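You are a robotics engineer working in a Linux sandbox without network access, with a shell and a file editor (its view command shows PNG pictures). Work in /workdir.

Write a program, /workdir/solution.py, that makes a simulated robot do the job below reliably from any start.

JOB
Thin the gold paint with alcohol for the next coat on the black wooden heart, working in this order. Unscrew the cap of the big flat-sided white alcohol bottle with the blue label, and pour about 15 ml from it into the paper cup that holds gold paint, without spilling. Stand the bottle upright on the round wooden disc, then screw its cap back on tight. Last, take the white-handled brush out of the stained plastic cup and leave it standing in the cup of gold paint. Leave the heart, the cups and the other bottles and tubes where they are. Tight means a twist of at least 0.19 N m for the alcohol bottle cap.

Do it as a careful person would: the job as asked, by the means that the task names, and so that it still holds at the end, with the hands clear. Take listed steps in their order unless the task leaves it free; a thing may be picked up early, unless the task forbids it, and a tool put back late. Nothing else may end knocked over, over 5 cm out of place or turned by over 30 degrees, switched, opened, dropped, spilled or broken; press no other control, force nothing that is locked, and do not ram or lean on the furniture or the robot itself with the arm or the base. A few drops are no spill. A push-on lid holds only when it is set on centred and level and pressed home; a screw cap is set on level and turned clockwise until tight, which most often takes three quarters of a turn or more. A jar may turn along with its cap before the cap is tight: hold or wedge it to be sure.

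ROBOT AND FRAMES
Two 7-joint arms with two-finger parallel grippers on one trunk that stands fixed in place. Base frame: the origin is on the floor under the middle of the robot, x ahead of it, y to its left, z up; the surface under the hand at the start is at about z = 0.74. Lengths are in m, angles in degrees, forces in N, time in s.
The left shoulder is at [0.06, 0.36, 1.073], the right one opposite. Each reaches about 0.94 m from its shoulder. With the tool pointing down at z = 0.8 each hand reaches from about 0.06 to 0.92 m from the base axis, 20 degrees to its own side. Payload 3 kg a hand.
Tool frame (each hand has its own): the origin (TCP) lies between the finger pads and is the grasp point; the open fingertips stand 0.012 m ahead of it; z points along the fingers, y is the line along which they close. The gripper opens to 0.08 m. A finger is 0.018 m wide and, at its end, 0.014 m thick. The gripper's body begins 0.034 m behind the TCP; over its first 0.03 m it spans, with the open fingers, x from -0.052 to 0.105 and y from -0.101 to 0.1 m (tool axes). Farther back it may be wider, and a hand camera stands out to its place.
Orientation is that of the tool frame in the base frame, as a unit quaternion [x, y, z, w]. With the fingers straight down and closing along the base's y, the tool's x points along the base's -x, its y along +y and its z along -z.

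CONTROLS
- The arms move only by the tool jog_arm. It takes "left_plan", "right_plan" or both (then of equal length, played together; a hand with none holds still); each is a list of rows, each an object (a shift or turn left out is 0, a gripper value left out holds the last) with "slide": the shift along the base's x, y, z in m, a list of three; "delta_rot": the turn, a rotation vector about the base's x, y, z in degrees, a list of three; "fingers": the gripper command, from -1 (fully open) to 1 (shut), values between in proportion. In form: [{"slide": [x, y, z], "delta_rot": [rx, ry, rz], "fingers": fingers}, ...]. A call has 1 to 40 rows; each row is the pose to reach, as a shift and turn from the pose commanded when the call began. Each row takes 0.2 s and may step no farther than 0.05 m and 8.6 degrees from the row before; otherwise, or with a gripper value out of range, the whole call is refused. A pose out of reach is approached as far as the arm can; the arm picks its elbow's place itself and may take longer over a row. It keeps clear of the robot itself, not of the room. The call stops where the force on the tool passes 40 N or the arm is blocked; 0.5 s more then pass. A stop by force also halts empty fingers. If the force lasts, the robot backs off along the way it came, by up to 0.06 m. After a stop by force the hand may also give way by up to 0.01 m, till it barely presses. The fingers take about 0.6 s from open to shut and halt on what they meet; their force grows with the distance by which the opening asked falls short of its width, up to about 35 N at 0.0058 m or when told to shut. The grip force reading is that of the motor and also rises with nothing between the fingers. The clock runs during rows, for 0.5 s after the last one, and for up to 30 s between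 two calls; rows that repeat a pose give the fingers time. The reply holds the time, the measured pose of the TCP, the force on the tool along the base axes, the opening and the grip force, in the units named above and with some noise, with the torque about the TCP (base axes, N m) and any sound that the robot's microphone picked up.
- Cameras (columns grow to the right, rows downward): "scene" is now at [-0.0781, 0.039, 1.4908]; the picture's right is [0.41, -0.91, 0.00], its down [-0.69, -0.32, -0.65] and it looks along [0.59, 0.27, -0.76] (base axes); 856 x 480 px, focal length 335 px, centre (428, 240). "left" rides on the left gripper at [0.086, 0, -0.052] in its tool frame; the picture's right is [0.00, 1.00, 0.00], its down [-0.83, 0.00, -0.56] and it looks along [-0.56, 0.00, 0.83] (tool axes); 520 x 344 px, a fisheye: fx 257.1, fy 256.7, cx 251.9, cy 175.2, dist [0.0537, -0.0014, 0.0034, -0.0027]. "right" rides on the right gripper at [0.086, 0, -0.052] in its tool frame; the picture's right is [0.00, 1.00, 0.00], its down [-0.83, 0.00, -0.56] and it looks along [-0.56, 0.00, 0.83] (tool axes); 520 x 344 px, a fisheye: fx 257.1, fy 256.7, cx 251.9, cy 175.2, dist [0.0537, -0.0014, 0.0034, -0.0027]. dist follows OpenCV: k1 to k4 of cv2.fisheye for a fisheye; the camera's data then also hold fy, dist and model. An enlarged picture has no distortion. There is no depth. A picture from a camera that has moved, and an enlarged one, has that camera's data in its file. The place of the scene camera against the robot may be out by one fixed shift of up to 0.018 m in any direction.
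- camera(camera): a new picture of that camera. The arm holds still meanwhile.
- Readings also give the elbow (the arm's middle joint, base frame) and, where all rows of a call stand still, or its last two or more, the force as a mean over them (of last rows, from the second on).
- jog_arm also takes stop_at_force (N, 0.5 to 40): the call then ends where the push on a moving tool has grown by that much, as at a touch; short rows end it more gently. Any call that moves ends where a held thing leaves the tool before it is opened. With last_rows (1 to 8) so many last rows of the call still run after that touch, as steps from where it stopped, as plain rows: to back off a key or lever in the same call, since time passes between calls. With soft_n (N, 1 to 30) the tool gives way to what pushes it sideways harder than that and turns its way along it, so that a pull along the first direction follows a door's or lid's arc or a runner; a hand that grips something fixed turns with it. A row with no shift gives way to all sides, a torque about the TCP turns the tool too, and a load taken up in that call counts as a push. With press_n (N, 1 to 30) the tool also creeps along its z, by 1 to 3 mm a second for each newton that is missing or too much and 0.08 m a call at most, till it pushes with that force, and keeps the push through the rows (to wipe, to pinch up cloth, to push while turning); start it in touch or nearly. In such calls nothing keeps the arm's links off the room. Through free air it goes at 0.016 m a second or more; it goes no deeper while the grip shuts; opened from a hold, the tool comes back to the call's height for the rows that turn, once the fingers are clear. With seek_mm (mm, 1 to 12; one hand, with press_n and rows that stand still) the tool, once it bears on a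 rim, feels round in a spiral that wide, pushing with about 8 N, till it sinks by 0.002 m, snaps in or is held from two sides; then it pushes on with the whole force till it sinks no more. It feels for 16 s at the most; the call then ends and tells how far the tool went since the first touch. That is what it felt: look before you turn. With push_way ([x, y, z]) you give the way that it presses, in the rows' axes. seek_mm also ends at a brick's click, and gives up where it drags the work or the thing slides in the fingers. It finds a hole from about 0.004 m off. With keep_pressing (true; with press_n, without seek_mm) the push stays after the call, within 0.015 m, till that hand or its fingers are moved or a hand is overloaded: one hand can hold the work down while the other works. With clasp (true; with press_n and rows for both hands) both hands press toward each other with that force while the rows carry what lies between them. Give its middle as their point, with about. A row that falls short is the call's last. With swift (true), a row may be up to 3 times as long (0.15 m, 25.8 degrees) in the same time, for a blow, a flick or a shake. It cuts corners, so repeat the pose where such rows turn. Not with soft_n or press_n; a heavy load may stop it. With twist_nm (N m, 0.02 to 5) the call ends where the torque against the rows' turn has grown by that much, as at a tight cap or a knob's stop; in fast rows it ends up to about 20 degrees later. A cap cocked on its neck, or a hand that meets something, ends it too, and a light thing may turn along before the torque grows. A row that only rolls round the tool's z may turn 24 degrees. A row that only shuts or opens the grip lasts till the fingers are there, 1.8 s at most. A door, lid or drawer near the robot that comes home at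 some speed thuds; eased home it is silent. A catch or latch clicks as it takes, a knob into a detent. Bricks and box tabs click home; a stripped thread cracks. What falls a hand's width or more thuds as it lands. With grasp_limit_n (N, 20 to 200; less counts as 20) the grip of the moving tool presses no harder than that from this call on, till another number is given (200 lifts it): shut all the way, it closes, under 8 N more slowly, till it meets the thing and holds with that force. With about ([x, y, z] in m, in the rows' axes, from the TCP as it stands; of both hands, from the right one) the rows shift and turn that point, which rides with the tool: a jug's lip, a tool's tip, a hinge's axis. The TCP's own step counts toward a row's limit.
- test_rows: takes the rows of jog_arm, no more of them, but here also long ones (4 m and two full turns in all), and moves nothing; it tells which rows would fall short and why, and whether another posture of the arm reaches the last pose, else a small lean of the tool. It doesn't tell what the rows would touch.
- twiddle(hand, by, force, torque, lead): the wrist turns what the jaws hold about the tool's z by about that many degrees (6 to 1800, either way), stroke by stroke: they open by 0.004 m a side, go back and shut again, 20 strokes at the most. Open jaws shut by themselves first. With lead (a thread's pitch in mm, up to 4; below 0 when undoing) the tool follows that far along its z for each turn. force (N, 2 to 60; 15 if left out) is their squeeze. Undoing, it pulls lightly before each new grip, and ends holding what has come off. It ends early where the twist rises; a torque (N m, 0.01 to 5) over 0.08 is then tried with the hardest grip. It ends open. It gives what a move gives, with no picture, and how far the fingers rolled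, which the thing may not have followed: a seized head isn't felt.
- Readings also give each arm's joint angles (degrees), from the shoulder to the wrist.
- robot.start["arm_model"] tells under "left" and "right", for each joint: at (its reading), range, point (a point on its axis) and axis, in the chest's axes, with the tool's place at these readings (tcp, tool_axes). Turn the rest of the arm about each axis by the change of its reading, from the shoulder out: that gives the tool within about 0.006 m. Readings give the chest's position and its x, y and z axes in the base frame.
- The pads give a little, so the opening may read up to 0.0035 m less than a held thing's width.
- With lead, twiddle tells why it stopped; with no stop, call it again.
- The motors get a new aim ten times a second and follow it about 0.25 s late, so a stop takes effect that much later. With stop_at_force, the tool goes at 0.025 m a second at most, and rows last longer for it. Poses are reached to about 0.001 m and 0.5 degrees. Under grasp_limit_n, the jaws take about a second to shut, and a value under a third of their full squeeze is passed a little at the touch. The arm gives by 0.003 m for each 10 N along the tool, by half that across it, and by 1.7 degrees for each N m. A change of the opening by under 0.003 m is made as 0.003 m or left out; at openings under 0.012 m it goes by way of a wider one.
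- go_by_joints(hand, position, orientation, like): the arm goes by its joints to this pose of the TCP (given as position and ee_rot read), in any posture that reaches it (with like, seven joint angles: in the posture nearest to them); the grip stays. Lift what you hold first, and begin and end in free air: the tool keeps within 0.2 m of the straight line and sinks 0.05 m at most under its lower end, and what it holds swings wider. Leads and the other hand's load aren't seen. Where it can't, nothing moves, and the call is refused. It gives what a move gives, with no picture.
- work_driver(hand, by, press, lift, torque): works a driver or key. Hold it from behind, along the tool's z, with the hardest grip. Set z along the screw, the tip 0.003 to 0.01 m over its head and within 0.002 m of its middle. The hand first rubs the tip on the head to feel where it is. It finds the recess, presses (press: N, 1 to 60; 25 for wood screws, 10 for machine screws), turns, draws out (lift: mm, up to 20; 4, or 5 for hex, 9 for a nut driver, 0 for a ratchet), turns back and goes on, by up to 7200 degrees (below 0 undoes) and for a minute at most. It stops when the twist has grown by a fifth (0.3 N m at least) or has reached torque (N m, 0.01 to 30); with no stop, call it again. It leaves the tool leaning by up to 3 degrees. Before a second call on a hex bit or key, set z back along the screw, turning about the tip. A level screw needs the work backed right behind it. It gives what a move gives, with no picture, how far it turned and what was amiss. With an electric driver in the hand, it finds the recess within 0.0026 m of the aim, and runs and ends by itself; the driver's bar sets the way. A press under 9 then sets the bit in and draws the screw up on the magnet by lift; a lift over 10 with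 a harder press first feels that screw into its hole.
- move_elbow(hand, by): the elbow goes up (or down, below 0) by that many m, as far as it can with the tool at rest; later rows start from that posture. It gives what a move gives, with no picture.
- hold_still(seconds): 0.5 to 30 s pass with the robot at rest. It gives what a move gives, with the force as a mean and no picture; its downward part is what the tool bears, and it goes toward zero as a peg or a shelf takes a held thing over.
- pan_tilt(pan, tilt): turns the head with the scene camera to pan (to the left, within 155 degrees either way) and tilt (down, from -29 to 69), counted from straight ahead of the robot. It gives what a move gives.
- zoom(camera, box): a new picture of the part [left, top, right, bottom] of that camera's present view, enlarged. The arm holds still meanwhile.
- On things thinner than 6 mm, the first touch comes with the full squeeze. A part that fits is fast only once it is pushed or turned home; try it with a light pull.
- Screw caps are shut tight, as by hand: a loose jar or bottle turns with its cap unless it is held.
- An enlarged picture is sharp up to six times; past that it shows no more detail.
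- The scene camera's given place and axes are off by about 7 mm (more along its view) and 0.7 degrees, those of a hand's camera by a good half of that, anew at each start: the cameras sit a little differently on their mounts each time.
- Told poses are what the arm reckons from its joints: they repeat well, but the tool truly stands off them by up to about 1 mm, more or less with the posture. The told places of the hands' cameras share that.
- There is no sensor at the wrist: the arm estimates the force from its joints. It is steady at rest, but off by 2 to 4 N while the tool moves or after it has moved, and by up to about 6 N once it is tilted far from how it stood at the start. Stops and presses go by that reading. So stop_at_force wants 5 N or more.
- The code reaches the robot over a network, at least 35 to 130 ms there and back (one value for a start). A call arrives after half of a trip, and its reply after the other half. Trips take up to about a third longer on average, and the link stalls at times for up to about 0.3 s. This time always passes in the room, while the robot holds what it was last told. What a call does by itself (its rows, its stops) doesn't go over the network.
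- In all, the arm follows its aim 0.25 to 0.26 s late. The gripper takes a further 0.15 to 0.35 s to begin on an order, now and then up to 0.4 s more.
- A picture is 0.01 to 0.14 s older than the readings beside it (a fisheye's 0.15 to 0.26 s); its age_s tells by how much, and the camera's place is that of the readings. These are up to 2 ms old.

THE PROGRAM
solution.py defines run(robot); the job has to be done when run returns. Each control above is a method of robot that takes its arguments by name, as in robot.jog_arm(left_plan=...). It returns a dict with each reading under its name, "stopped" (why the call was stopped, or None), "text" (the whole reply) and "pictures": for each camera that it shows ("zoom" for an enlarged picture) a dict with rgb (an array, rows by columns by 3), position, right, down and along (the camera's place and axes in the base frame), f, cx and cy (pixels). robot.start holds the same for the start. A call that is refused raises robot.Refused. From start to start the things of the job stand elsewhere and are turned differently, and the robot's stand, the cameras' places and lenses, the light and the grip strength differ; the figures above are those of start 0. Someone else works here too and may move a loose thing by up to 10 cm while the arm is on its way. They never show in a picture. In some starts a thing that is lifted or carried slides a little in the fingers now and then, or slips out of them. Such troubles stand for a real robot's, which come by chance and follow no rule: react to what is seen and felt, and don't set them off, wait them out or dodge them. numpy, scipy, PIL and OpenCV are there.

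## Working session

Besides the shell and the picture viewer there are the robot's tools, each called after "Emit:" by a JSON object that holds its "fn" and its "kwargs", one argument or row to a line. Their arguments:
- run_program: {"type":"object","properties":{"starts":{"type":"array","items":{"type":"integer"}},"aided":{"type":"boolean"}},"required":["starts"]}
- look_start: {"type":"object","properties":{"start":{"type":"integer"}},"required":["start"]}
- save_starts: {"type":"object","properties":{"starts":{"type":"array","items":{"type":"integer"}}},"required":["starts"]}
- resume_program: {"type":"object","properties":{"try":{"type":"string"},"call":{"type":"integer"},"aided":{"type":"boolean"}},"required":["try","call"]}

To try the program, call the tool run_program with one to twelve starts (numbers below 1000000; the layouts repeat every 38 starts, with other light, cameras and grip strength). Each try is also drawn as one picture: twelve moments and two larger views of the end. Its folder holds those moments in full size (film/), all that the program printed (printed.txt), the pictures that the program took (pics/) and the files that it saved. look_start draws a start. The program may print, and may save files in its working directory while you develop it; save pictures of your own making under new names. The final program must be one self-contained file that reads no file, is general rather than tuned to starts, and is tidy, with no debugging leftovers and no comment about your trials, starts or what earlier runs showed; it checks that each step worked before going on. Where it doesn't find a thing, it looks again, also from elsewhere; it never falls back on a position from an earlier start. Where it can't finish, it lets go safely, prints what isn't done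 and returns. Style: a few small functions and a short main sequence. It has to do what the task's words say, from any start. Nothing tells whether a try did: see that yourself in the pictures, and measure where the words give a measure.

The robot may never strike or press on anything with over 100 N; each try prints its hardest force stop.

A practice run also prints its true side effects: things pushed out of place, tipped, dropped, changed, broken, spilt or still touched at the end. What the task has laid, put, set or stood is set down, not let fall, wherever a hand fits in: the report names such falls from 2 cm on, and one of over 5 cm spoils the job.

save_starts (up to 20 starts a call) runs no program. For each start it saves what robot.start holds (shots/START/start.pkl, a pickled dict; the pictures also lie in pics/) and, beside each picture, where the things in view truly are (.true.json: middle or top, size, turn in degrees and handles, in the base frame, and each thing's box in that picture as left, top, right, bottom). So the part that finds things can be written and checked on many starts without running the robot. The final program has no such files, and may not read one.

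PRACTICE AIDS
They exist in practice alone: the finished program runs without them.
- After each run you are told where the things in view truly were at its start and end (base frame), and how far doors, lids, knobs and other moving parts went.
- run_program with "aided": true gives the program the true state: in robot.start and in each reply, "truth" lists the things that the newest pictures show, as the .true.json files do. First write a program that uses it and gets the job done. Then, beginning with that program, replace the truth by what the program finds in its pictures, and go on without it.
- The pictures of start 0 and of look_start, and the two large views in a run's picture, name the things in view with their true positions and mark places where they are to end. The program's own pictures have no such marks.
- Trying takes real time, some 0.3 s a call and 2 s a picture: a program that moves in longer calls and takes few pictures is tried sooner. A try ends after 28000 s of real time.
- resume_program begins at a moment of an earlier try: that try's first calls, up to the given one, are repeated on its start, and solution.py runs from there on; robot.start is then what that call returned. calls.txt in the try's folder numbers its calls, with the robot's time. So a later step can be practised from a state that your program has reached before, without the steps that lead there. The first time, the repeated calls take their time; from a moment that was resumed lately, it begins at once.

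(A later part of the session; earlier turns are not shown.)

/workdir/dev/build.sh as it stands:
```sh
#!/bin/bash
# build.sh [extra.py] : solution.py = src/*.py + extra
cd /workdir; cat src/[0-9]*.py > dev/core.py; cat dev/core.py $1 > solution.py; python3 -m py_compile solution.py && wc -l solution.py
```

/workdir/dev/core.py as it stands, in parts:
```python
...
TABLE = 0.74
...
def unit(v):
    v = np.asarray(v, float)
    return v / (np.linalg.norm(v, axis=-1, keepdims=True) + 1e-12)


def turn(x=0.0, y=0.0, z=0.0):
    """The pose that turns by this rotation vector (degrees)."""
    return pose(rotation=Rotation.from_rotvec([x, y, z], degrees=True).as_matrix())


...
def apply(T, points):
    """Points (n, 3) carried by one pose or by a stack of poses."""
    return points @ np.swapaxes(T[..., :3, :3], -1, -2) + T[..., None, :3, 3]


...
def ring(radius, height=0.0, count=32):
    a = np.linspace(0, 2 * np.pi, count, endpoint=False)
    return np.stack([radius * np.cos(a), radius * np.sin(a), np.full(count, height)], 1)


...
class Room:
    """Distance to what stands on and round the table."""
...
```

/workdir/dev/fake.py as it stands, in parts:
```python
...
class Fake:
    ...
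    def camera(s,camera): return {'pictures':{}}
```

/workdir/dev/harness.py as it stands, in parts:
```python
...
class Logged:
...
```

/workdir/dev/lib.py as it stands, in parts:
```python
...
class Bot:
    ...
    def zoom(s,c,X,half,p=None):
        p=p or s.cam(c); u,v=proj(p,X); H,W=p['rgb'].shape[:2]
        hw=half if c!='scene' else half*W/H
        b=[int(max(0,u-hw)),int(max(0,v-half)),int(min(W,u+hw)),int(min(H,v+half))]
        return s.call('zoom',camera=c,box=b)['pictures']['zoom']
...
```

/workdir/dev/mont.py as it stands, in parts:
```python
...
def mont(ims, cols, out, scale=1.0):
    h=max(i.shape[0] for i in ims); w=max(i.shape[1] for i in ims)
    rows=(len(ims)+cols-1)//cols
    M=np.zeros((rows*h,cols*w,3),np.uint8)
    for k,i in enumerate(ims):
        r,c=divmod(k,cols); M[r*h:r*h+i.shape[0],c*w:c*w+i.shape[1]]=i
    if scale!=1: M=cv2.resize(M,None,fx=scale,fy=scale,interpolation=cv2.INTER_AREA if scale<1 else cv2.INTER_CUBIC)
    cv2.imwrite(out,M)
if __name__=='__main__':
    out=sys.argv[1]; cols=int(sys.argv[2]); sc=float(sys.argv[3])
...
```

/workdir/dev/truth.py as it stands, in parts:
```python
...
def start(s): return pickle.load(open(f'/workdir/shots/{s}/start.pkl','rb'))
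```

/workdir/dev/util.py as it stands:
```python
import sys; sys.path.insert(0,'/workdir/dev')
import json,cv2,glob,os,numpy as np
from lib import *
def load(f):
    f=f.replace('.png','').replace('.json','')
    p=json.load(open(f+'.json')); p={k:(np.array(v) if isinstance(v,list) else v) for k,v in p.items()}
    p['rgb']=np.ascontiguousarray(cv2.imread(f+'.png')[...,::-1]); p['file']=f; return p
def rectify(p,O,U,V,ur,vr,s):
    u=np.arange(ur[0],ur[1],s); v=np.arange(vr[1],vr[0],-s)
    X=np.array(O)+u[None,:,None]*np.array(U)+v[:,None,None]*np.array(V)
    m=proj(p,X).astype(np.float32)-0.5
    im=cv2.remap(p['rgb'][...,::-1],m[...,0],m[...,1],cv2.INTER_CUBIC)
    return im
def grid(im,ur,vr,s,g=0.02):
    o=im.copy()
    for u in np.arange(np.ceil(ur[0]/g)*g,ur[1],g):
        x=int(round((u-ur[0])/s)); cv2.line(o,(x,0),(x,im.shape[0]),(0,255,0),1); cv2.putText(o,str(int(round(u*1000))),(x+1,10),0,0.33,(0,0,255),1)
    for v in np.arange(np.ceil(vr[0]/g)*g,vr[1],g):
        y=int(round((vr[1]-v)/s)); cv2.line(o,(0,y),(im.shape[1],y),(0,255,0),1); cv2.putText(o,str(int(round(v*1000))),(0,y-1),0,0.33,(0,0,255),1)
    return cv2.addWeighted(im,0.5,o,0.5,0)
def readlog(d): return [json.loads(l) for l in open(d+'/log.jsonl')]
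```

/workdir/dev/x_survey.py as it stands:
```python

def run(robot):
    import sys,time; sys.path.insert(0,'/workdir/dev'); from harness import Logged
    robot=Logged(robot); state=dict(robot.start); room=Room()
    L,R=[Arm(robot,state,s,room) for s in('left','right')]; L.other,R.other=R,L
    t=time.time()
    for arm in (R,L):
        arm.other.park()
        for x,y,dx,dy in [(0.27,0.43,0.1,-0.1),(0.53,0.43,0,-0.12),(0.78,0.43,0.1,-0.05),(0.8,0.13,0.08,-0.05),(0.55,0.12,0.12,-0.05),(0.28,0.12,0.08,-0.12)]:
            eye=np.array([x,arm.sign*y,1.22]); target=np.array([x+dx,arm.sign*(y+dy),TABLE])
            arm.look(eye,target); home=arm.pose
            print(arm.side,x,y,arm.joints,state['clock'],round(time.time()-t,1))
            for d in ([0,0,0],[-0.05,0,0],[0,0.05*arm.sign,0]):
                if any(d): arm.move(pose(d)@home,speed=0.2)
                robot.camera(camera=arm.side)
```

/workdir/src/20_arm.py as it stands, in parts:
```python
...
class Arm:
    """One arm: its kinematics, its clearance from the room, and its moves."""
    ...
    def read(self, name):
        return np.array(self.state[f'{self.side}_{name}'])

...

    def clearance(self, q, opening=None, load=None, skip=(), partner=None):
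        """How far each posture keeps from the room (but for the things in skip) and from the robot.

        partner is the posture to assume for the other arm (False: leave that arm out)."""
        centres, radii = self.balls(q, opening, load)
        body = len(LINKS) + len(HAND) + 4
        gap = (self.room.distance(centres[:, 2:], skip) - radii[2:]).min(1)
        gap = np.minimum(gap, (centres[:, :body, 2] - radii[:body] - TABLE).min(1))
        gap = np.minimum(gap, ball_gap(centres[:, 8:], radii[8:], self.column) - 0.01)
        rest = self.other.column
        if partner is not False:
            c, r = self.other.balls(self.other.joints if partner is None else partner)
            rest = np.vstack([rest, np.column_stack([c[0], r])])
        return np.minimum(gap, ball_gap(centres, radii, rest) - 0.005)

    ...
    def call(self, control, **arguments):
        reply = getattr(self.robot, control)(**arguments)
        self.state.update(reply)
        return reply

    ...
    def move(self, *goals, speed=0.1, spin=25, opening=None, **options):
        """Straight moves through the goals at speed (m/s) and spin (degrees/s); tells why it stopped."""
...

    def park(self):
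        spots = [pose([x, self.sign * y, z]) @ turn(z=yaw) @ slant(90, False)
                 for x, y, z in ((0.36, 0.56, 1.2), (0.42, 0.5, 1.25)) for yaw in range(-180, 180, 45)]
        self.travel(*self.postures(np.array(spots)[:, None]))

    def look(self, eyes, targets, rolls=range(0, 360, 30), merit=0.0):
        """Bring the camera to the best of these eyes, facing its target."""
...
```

```bash
cd /workdir && cat > src/25_view.py <<'E'


# ---------------------------------------------------------------- pictures

class View:
    """A picture of a hand camera, and the way between its pixels and the base frame."""

    def __init__(self, picture, arm):
        self.arm, self.rgb = arm, np.ascontiguousarray(picture['rgb'])
        axes = Rotation.from_matrix(np.column_stack([picture[k] for k in ('right', 'down', 'along')]))
        self.nominal = pose(picture['position'], axes.as_matrix())
        self.focal = np.array([picture['f'], picture.get('fy') or picture['f']])
        self.centre = np.array([picture['cx'], picture['cy']]) - 0.5
        self.lens = np.array(picture['dist']) if picture.get('model') == 'fisheye' else None
        self.colour = self.rgb.astype(np.float32)
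        self.grey = self.colour.mean(2)
        self.clear = self.unhidden()

    @property
    def pose(self):
        return self.nominal @ self.arm.mount

    @property
    def eye(self):
        return self.pose[:3, 3]

    def project(self, points):
        T = self.pose
        local = (points - T[:3, 3]) @ T[:3, :3]
        across = np.hypot(local[..., 0], local[..., 1]) + 1e-9
        angle = np.minimum(np.arctan2(across, local[..., 2]), 1.5)
        reach = np.tan(angle) if self.lens is None else angle * np.polyval([*self.lens[::-1], 1], angle ** 2)
        return self.centre + self.focal * local[..., :2] * (reach / across)[..., None]

    def bearings(self, pixels):
        """Directions of these pixels in the camera's own frame."""
        flat = (pixels - self.centre) / self.focal
        reach = np.linalg.norm(flat, axis=-1, keepdims=True) + 1e-9
        angle = np.arctan(reach)
        for _ in range(0 if self.lens is None else 8):
            angle = reach / np.polyval([*self.lens[::-1], 1], angle ** 2)
        return np.concatenate([flat / reach * np.sin(angle), np.cos(angle)], -1)

    def sample(self, image, points):
        """What image holds where the points (n, m, 3) appear; 0 outside the picture."""
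        return cv2.remap(image, self.project(points).astype(np.float32), None, cv2.INTER_LINEAR)

    def unhidden(self):
        """1 where neither the robot nor the lens's rim covers the room."""
        mask = np.zeros(self.grey.shape, np.uint8)
        mask[2:-2, 2:-2] = 1
        if self.lens is not None:
            mask[self.bearings(np.moveaxis(np.indices(mask.shape)[::-1], 0, -1))[..., 2] < 0.52] = 0
        centres, radii = self.arm.other.balls(self.arm.other.joints)
        own = self.arm.outline()
        for *centre, radius in np.vstack([np.column_stack([centres[0], radii + 0.01]), own]):
            along = unit(centre - self.eye)
            if along @ self.pose[:3, 2] > 0.3:
                across = unit(np.cross(along, [0.3, 0.5, 0.1]))
                edge = centre + ring(radius, count=12) @ [across, np.cross(along, across), along]
                cv2.fillConvexPoly(mask, np.clip(self.project(edge), -9999, 9999).astype(np.int32), 0)
        return mask.astype(np.float32)


def calibrate(views, arms):
    """Find how the hand cameras truly sit, from features that show in two views."""
    sift, found, pairs = cv2.SIFT_create(contrastThreshold=0.02), [], []
    for view in views:
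        large = cv2.resize(view.grey.astype(np.uint8), None, fx=2, fy=2, interpolation=cv2.INTER_CUBIC)
        keys, looks = sift.detectAndCompute(large, cv2.resize(view.clear.astype(np.uint8), None, fx=2, fy=2))
        if len(keys) > 8:
            found.append((view, view.bearings(cv2.KeyPoint_convert(keys) / 2 - 0.375), looks))
    for (a, rays_a, looks_a), (b, rays_b, looks_b) in itertools.combinations(found, 2):
        if 0.12 < np.linalg.norm(a.eye - b.eye) < 0.5:
            i = np.array([(m.queryIdx, m.trainIdx) for m, n in cv2.BFMatcher().knnMatch(looks_a, looks_b, 2)
                          if m.distance < 0.75 * n.distance], int).reshape(-1, 2)
            pairs.append((a, b, rays_a[i[:, 0]], rays_b[i[:, 1]]))

    def misses(x):
        for arm, (*shift, rx, ry, rz) in zip(arms, x.reshape(-1, 6)):
            arm.mount = pose(np.array(shift) * 0.003) @ turn(0.3 * rx, 0.3 * ry, 0.3 * rz)
        out = []
        for a, b, rays_a, rays_b in pairs:
            p, q, base = rays_a @ a.pose[:3, :3].T, rays_b @ b.pose[:3, :3].T, b.eye - a.eye
            m, n = np.cross(base, p), np.cross(base, q)
            out.append((m * q).sum(1) / np.sqrt((m * m + n * n).sum(1)) / 0.0015)
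        return np.concatenate(out)

    x = np.zeros(6 * len(arms))
    for gate in (20, 6, 3):
        weight = np.abs(misses(x)) < gate
        x = optimize.least_squares(lambda x: np.concatenate([misses(x)[weight] / 2, x / 2]), x,
                                   loss='cauchy', f_scale=gate / 6).x
    print(weight.sum(), len(weight), np.median(np.abs(misses(x)[weight])), x)
E
python3 - <<'E'
p='/workdir/src/20_arm.py'; s=open(p).read()
s=s.replace('''    def clearance(self, q,''','''    def outline(self):
        """Balls (base frame) that cover what the hand camera sees of its own fingers and their load."""
        half = self.read('opening') / 2
        fingers = [(0, s * (half + y), z, r) for s in (-1, 1)
                   for y, z, r in ((0.007, 0.005, 0.014), (0.011, -0.007, 0.014), (0.019, -0.02, 0.016), (0.024, -0.032, 0.016))]
        balls = np.vstack([fingers, self.load])
        return np.column_stack([apply(self.pose, balls[:, :3]), balls[:, 3]])

    def clearance(self, q,''')
open(p,'w').write(s)
E
cat > dev/replay.py <<'E'
import sys; sys.path.insert(0,'/workdir/dev')
import json,glob,cv2,numpy as np, core, truth
np.set_printoptions(precision=4,suppress=True,linewidth=160)
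def pic(f):
    p=json.load(open(f[:-4]+'.json')); p['rgb']=cv2.imread(f)[...,::-1].copy(); return p
def views(d,room=None,first=0,last=10**6,hook=None):
    """Rebuild the views of a logged run."""
    n=int(d.rstrip('/').split('start')[-1]); log=[json.loads(l) for l in open(d+'/log.jsonl')]
    state={k:v for k,v in truth.start(n%38).items() if k!='pictures'}; state.update(log[0]['r'])
    L,R=[core.Arm(None,state,s,room) for s in('left','right')]; L.other,R.other=R,L
    files=[f for f in sorted(glob.glob(d+'/pics/*.png'),key=lambda f:int(f.split('/')[-1].split('_')[0])) if int(f.split('/')[-1].split('_')[0])>0]
    out=[]; k=0
    for e in log[1:]:
        state.update(e['r'])
        if e['name'] in('camera','zoom') and 'refused' not in e['r']:
            f=files[k]; k+=1; c=e['args']['camera']
            if c=='scene' or not first<=k-1<=last: continue
            v=core.View(pic(f),L if c=='left' else R); v.file=f; v.state=dict(state); out.append(v)
    return out,(L,R)
def show(v): return v.rgb[...,::-1].copy()
E
dev/build.sh dev/x_survey.py; python3 - <<'E'
import sys; sys.path.insert(0,'/workdir/dev')
from replay import *; from mont import mont; import time
for n in (0,3,23,31):
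    t=time.time(); V,arms=views(f'/workdir/runs/011_start{n}'); t1=time.time()
    core.calibrate(V,arms); print(n,len(V),t1-t,time.time()-t1)
ims=[(show(v)*(0.4+0.6*v.clear[...,None])).astype(np.uint8) for v in V[::3]]
mont(ims,4,'/workdir/dev/m0.png',0.9)
E
```

```text
436 solution.py
7448 15769 0.735023614961944 [-0.03   -0.2359  0.1361 -1.2874  0.2553 -0.2875  1.9521 -1.0405 -0.0809  0.3182 -0.5526 -1.048 ]
0 36 1.349247932434082 9.669113397598267
19273 32212 0.6915303569716541 [ 1.0459 -0.0389  0.4155  0.2616 -0.5993 -0.1405  0.5919  0.1128 -0.4223 -0.9315  0.422   0.5853]
3 36 1.107755184173584 16.495927810668945
8004 13782 0.758809287085297 [ 0.096  -0.2201  0.3747  1.1658 -0.4576 -0.3416  0.5365  0.7204 -2.1923  0.0512  0.3496 -0.1429]
23 36 1.0032908916473389 7.425487279891968
11537 20391 0.8827205184036512 [ 1.5451 -0.3262 -0.0136 -0.0678  1.5674 -0.0049 -0.0495 -0.8829 -2.0809  0.1802 -0.007  -2.1999]
31 36 1.0938997268676758 10.909595727920532
```

View /workdir/dev/m0.png

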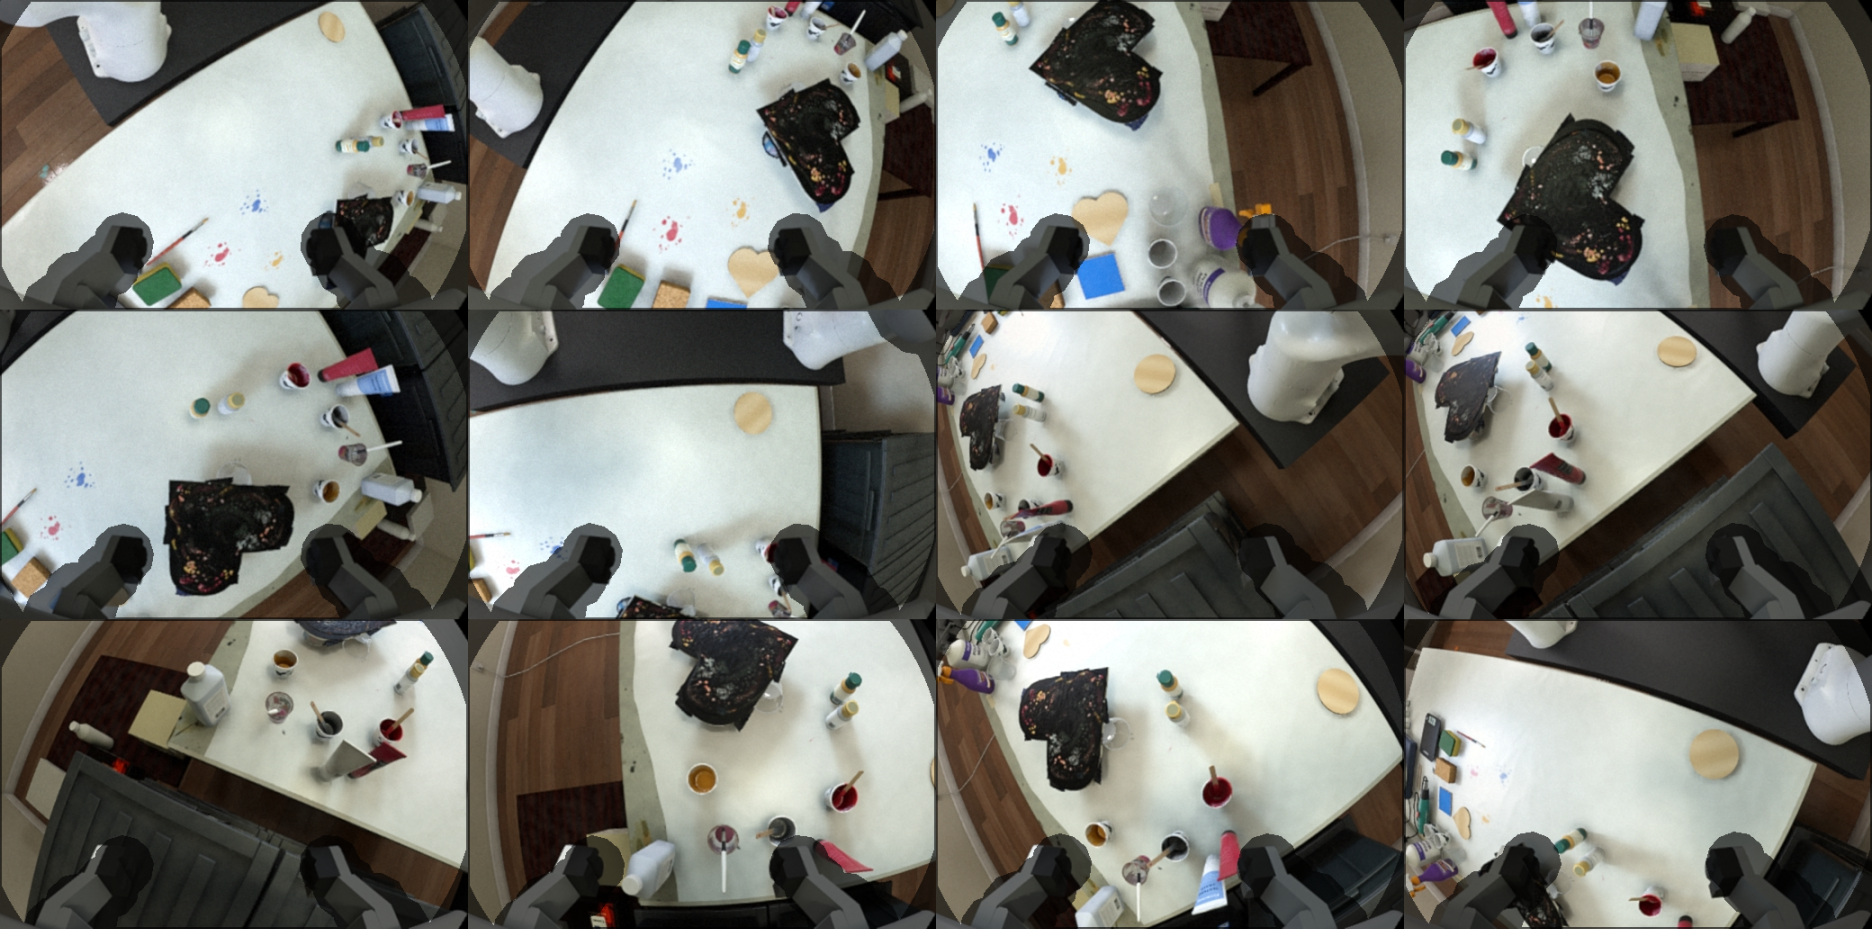

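```bash
cd /workdir && python3 - <<'E'
import sys; sys.path.insert(0,'dev')
from util import *; from mont import mont
fs=[f for d in ('003_start5','004_start13','007_start13') for f in sorted(glob.glob(f'runs/{d}/pics/*zoom.png'))]
ims=[cv2.imread(f) for f in fs]; k=[(f,i) for f,i in zip(fs,ims) if i.shape[1]==520]
print([f for f,i in k]); mont([i for f,i in k][:12],4,'dev/m0.png',0.9)
E
```

```text
['runs/003_start5/pics/009_zoom.png', 'runs/004_start13/pics/006_zoom.png', 'runs/004_start13/pics/009_zoom.png', 'runs/004_start13/pics/016_zoom.png', 'runs/004_start13/pics/019_zoom.png', 'runs/004_start13/pics/022_zoom.png', 'runs/007_start13/pics/051_zoom.png', 'runs/007_start13/pics/060_zoom.png', 'runs/007_start13/pics/062_zoom.png', 'runs/007_start13/pics/064_zoom.png', 'runs/007_start13/pics/067_zoom.png', 'runs/007_start13/pics/069_zoom.png', 'runs/007_start13/pics/072_zoom.png', 'runs/007_start13/pics/074_zoom.png', 'runs/007_start13/pics/076_zoom.png', 'runs/007_start13/pics/078_zoom.png', 'runs/007_start13/pics/081_zoom.png', 'runs/007_start13/pics/083_zoom.png']
```

View /workdir/dev/m0.png

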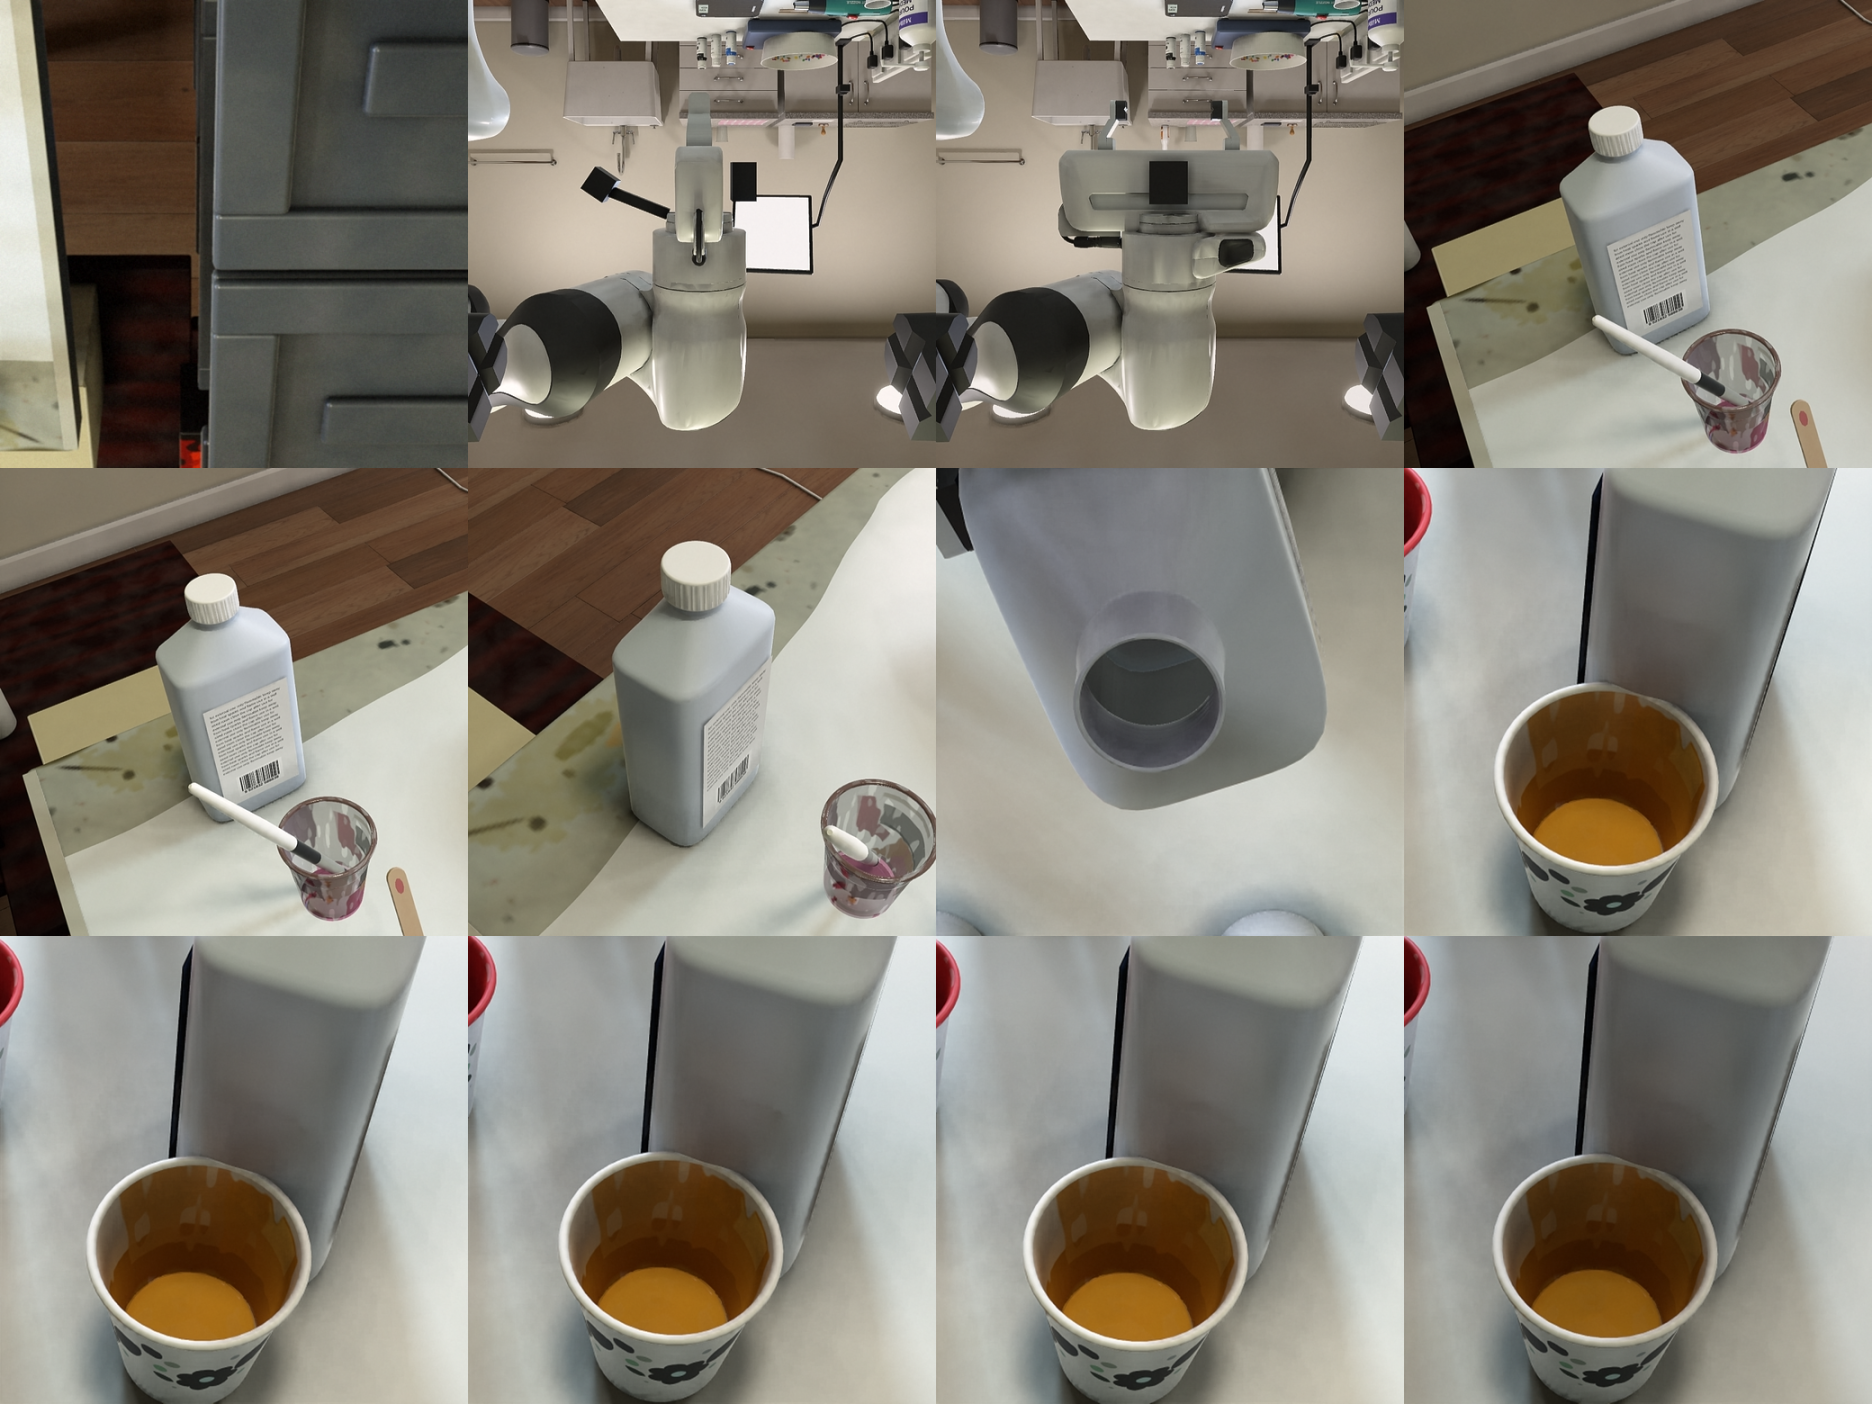

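```bash
cd /workdir && cat > dev/t_map.py <<'E'
import sys; sys.path.insert(0,'/workdir/dev')
from replay import *; from core import *; from mont import mont; import time,pickle,os
def cached(d):
    V,arms=views(d); f=d+'/mount.pkl'
    if os.path.exists(f):
        for a,m in zip(arms,pickle.load(open(f,'rb'))): a.mount=m
    else:
        calibrate(V,arms); pickle.dump([a.mount for a in arms],open(f,'wb'))
    return V,arms

def level_grid(centre, reach, height, step=0.002):
    a = np.arange(-reach, reach + step / 2, step)
    return np.stack(np.broadcast_arrays(centre[0] + a[:, None], centre[1] + a, height), -1)

def stereo(views, step=0.002):
    """Points on the edges that three views from one height show, by sweeping a level plane."""
    eye = views[0].eye
    grid = level_grid(eye, 0.6, TABLE, step)
    def blur(a): return cv2.GaussianBlur(a, (0, 0), 2.2)
    flats = []
    for view in views:
        flat = np.log(view.sample(view.colour, grid) + 12)
        flat = cv2.GaussianBlur(flat, (0, 0), 0.8) - cv2.GaussianBlur(flat, (0, 0), 3)
        flat = flat.mean(2)
        flats.append((flat, cv2.erode(view.sample(view.clear, grid), np.ones((11, 11)))))
    first, seen = flats[0]
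    energy = blur(first * first)
    gains = np.arange(-0.7, 1.5, 0.025)
    fits = []
    for gain in gains:
        fit = 0
        for view, (flat, clear) in zip(views[1:], flats[1:]):
            base = (view.eye - eye)
            depth = (eye[2] - TABLE) / (1 + gain)
            scale = (view.eye[2] - TABLE) / (depth + base[2]) / (1 + gain)
            shift = base[:2] * (1 - scale * (1 + gain)) / step + (1 - scale) * (len(grid) - 1) / 2
            M = np.array([[scale, 0, shift[1]], [0, scale, shift[0]]])
            other, ok = [cv2.warpAffine(a, M, flat.shape[:2], flags=cv2.INTER_LINEAR | cv2.WARP_INVERSE_MAP) for a in (flat, clear)]
            fit = fit + ok * blur(first * other) / np.sqrt(energy * blur(other * other) + 1e-12) / 2
        fits.append(fit)
    fits = np.array(fits)
    best = fits.argmax(0).clip(1, len(gains) - 2)
    a, b, c = (np.take_along_axis(fits, best[None] + k, 0)[0] for k in (-1, 0, 1))
    for k in range(-4, 5):
        np.put_along_axis(fits, (best + k).clip(0, len(gains) - 1)[None], -1, 0)
    gain = gains[best] + 0.025 * ((c - a) / np.maximum(4 * b - 2 * a - 2 * c, 1e-6)).clip(-1, 1)
    good = (b > 0.85) & (1 - fits.max(0) > 2.5 * (1 - b)) & (seen > 0.99) & (energy > 0.004 ** 2) & (first ** 2 > 0.5 * energy)
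    return eye + (grid - eye)[good] / (1 + gain[good])[:, None], good, gain, first

if __name__=='__main__':
    ims=[]
    for n in (0,3,23,31):
        V,arms=cached(f'/workdir/runs/011_start{n}'); t=time.time()
        S=[stereo(V[i:i+3]) for i in range(0,len(V),3)]; print(time.time()-t,[len(s[0]) for s in S])
        P=np.vstack([s[0] for s in S]); P=P[P[:,2]>0.72]; P=P[np.argsort(P[:,2])]
        im=np.zeros((650,900,3),np.uint8); i=((1.3-P[:,0])/0.002).astype(int); j=((0.9-P[:,1])/0.002).astype(int); k=(i>=0)&(i<650)&(j>=0)&(j<900)
        col=cv2.applyColorMap(np.clip((P[:,2]-0.72)/0.28*255,0,255).astype(np.uint8)[:,None],cv2.COLORMAP_TURBO)[:,0]
        im[i[k],j[k]]=col[k]; ims.append(im)
    mont(ims,2,'/workdir/dev/m0.png')
E
python3 dev/t_map.py
```

```text
7448 15769 0.735023614961944 [-0.03   -0.2359  0.1361 -1.2874  0.2553 -0.2875  1.9521 -1.0405 -0.0809  0.3182 -0.5526 -1.048 ]
17.017057418823242 [25071, 32461, 28239, 14916, 27863, 24792, 34908, 29928, 37623, 35225, 28133, 20691]
19273 32212 0.6915303569716541 [ 1.0459 -0.0389  0.4155  0.2616 -0.5993 -0.1405  0.5919  0.1128 -0.4223 -0.9315  0.422   0.5853]
17.920064210891724 [6498, 22615, 15463, 9835, 17812, 17642, 28373, 21519, 23950, 18898, 30954, 33698]
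8004 13782 0.758809287085297 [ 0.096  -0.2201  0.3747  1.1658 -0.4576 -0.3416  0.5365  0.7204 -2.1923  0.0512  0.3496 -0.1429]
18.59619379043579 [13793, 31289, 8281, 27125, 27786, 11771, 20333, 26421, 14131, 31513, 35262, 20844]
11537 20391 0.8827205184036512 [ 1.5451 -0.3262 -0.0136 -0.0678  1.5674 -0.0049 -0.0495 -0.8829 -2.0809  0.1802 -0.007  -2.1999]
16.15018391609192 [14432, 22379, 11478, 22655, 22633, 12817, 15288, 26262, 13655, 9239, 20407, 13864]
```

View /workdir/dev/m0.png

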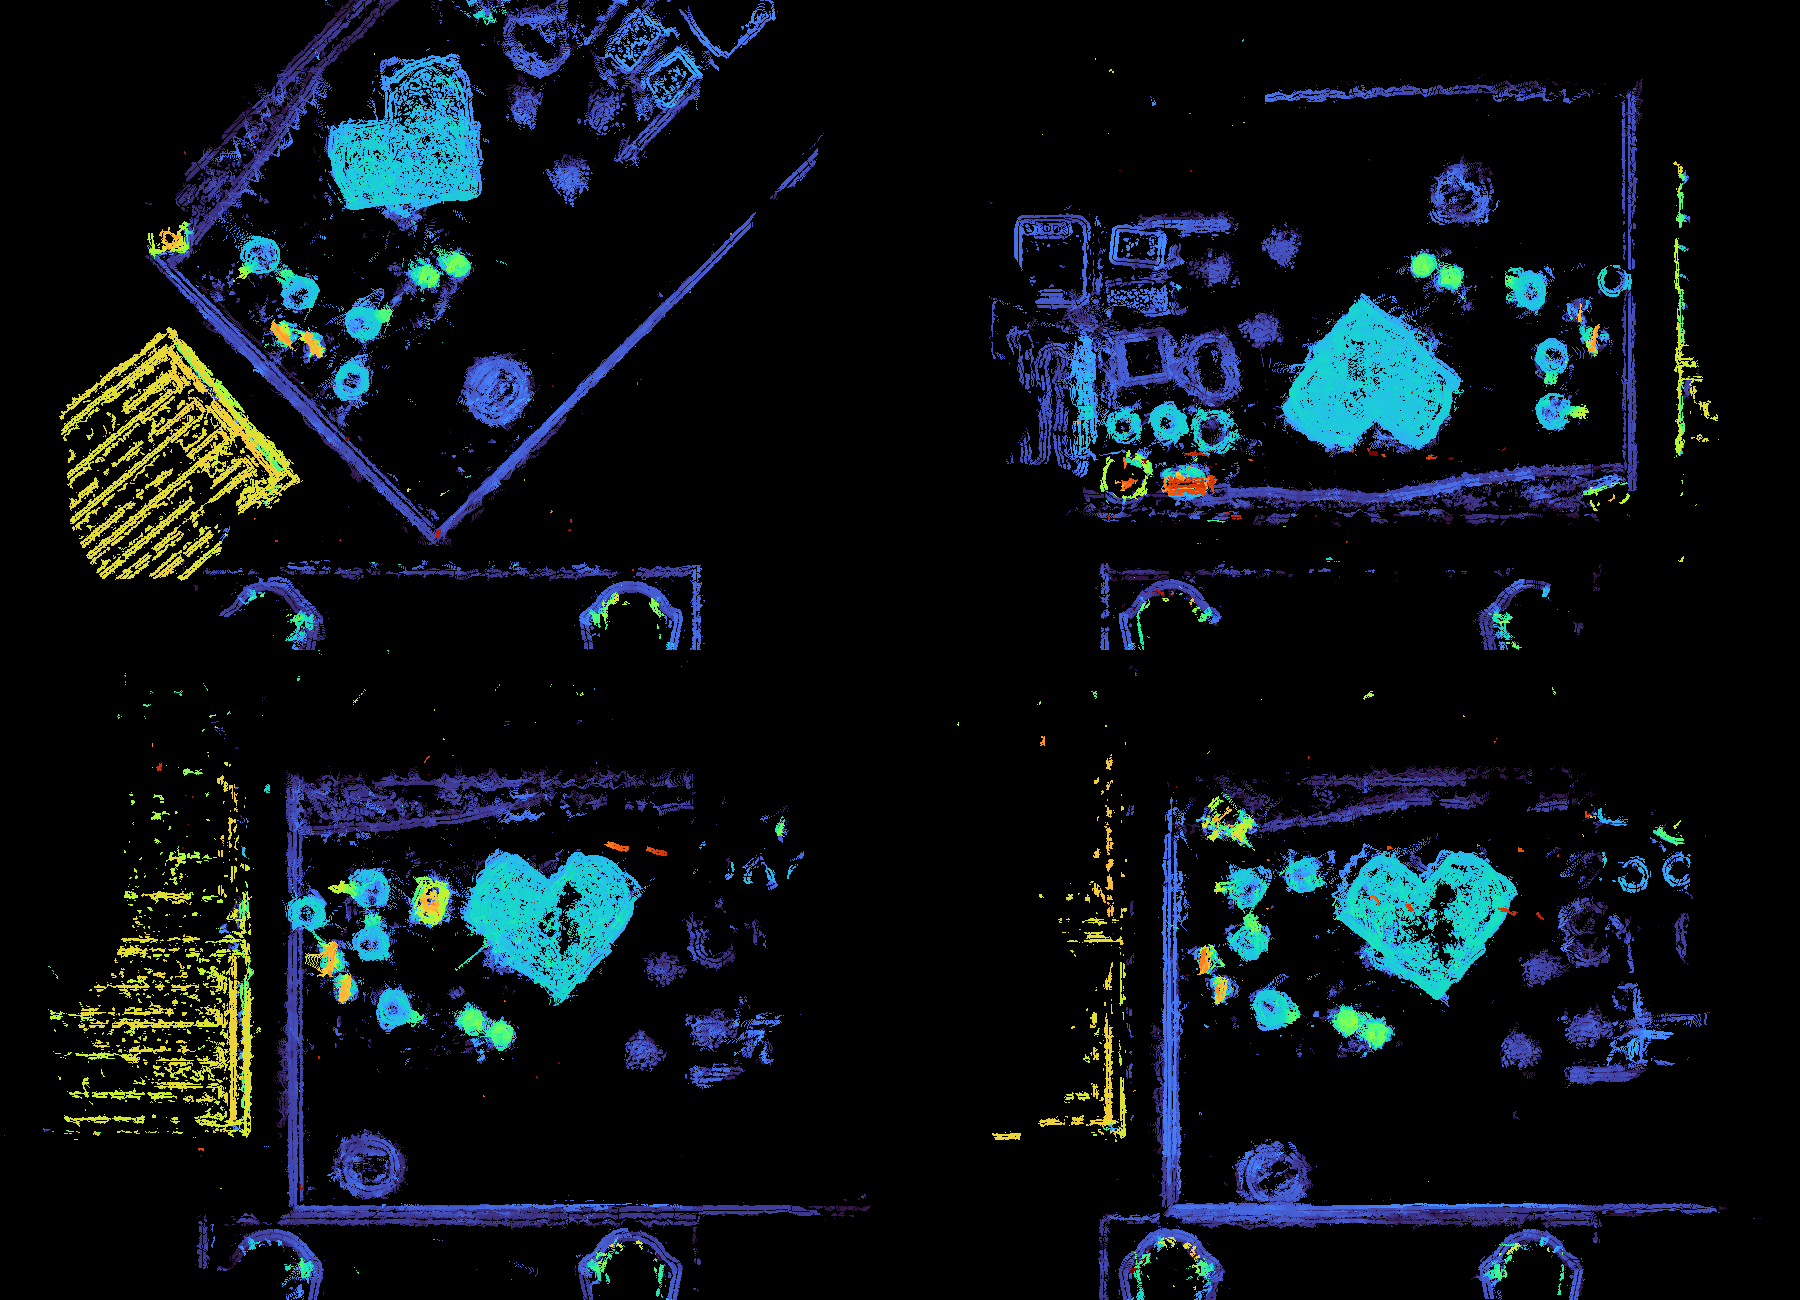

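```bash
cd /workdir && python3 - <<'E'
p='/workdir/src/20_arm.py'; s=open(p).read()
s=s.replace('''    def park(self):''','''    def picture(self):
        self.call('hold_still', seconds=0.5)
        return View(self.robot.camera(camera=self.side)['pictures'][self.side], self)

    def park(self):''')
open(p,'w').write(s)
E
cat > dev/x_survey.py <<'E'

def run(robot):
    import sys,time; sys.path.insert(0,'/workdir/dev'); from harness import Logged
    robot=Logged(robot); state=dict(robot.start); room=Room()
    L,R=[Arm(robot,state,s,room) for s in('left','right')]; L.other,R.other=R,L
    for arm in (R,L):
        arm.other.park()
        for x,y in [(0.25,0.5),(0.44,0.5),(0.63,0.5),(0.82,0.5),(0.82,0.16),(0.63,0.16),(0.44,0.16),(0.25,0.16)]:
            eye=np.array([x,arm.sign*y,1.24]); target=np.array([0.08+(x-0.08)*1.1-0.02,arm.sign*y,TABLE])
            arm.look(eye,target); home=arm.pose
            for d in ([0,0,0],[-0.05,0,0],[0,0.05*arm.sign,0]):
                if any(d): arm.move(pose(d)@home,speed=0.2)
                arm.picture()
E
dev/build.sh dev/x_survey.py
```

```text
438 solution.py
```

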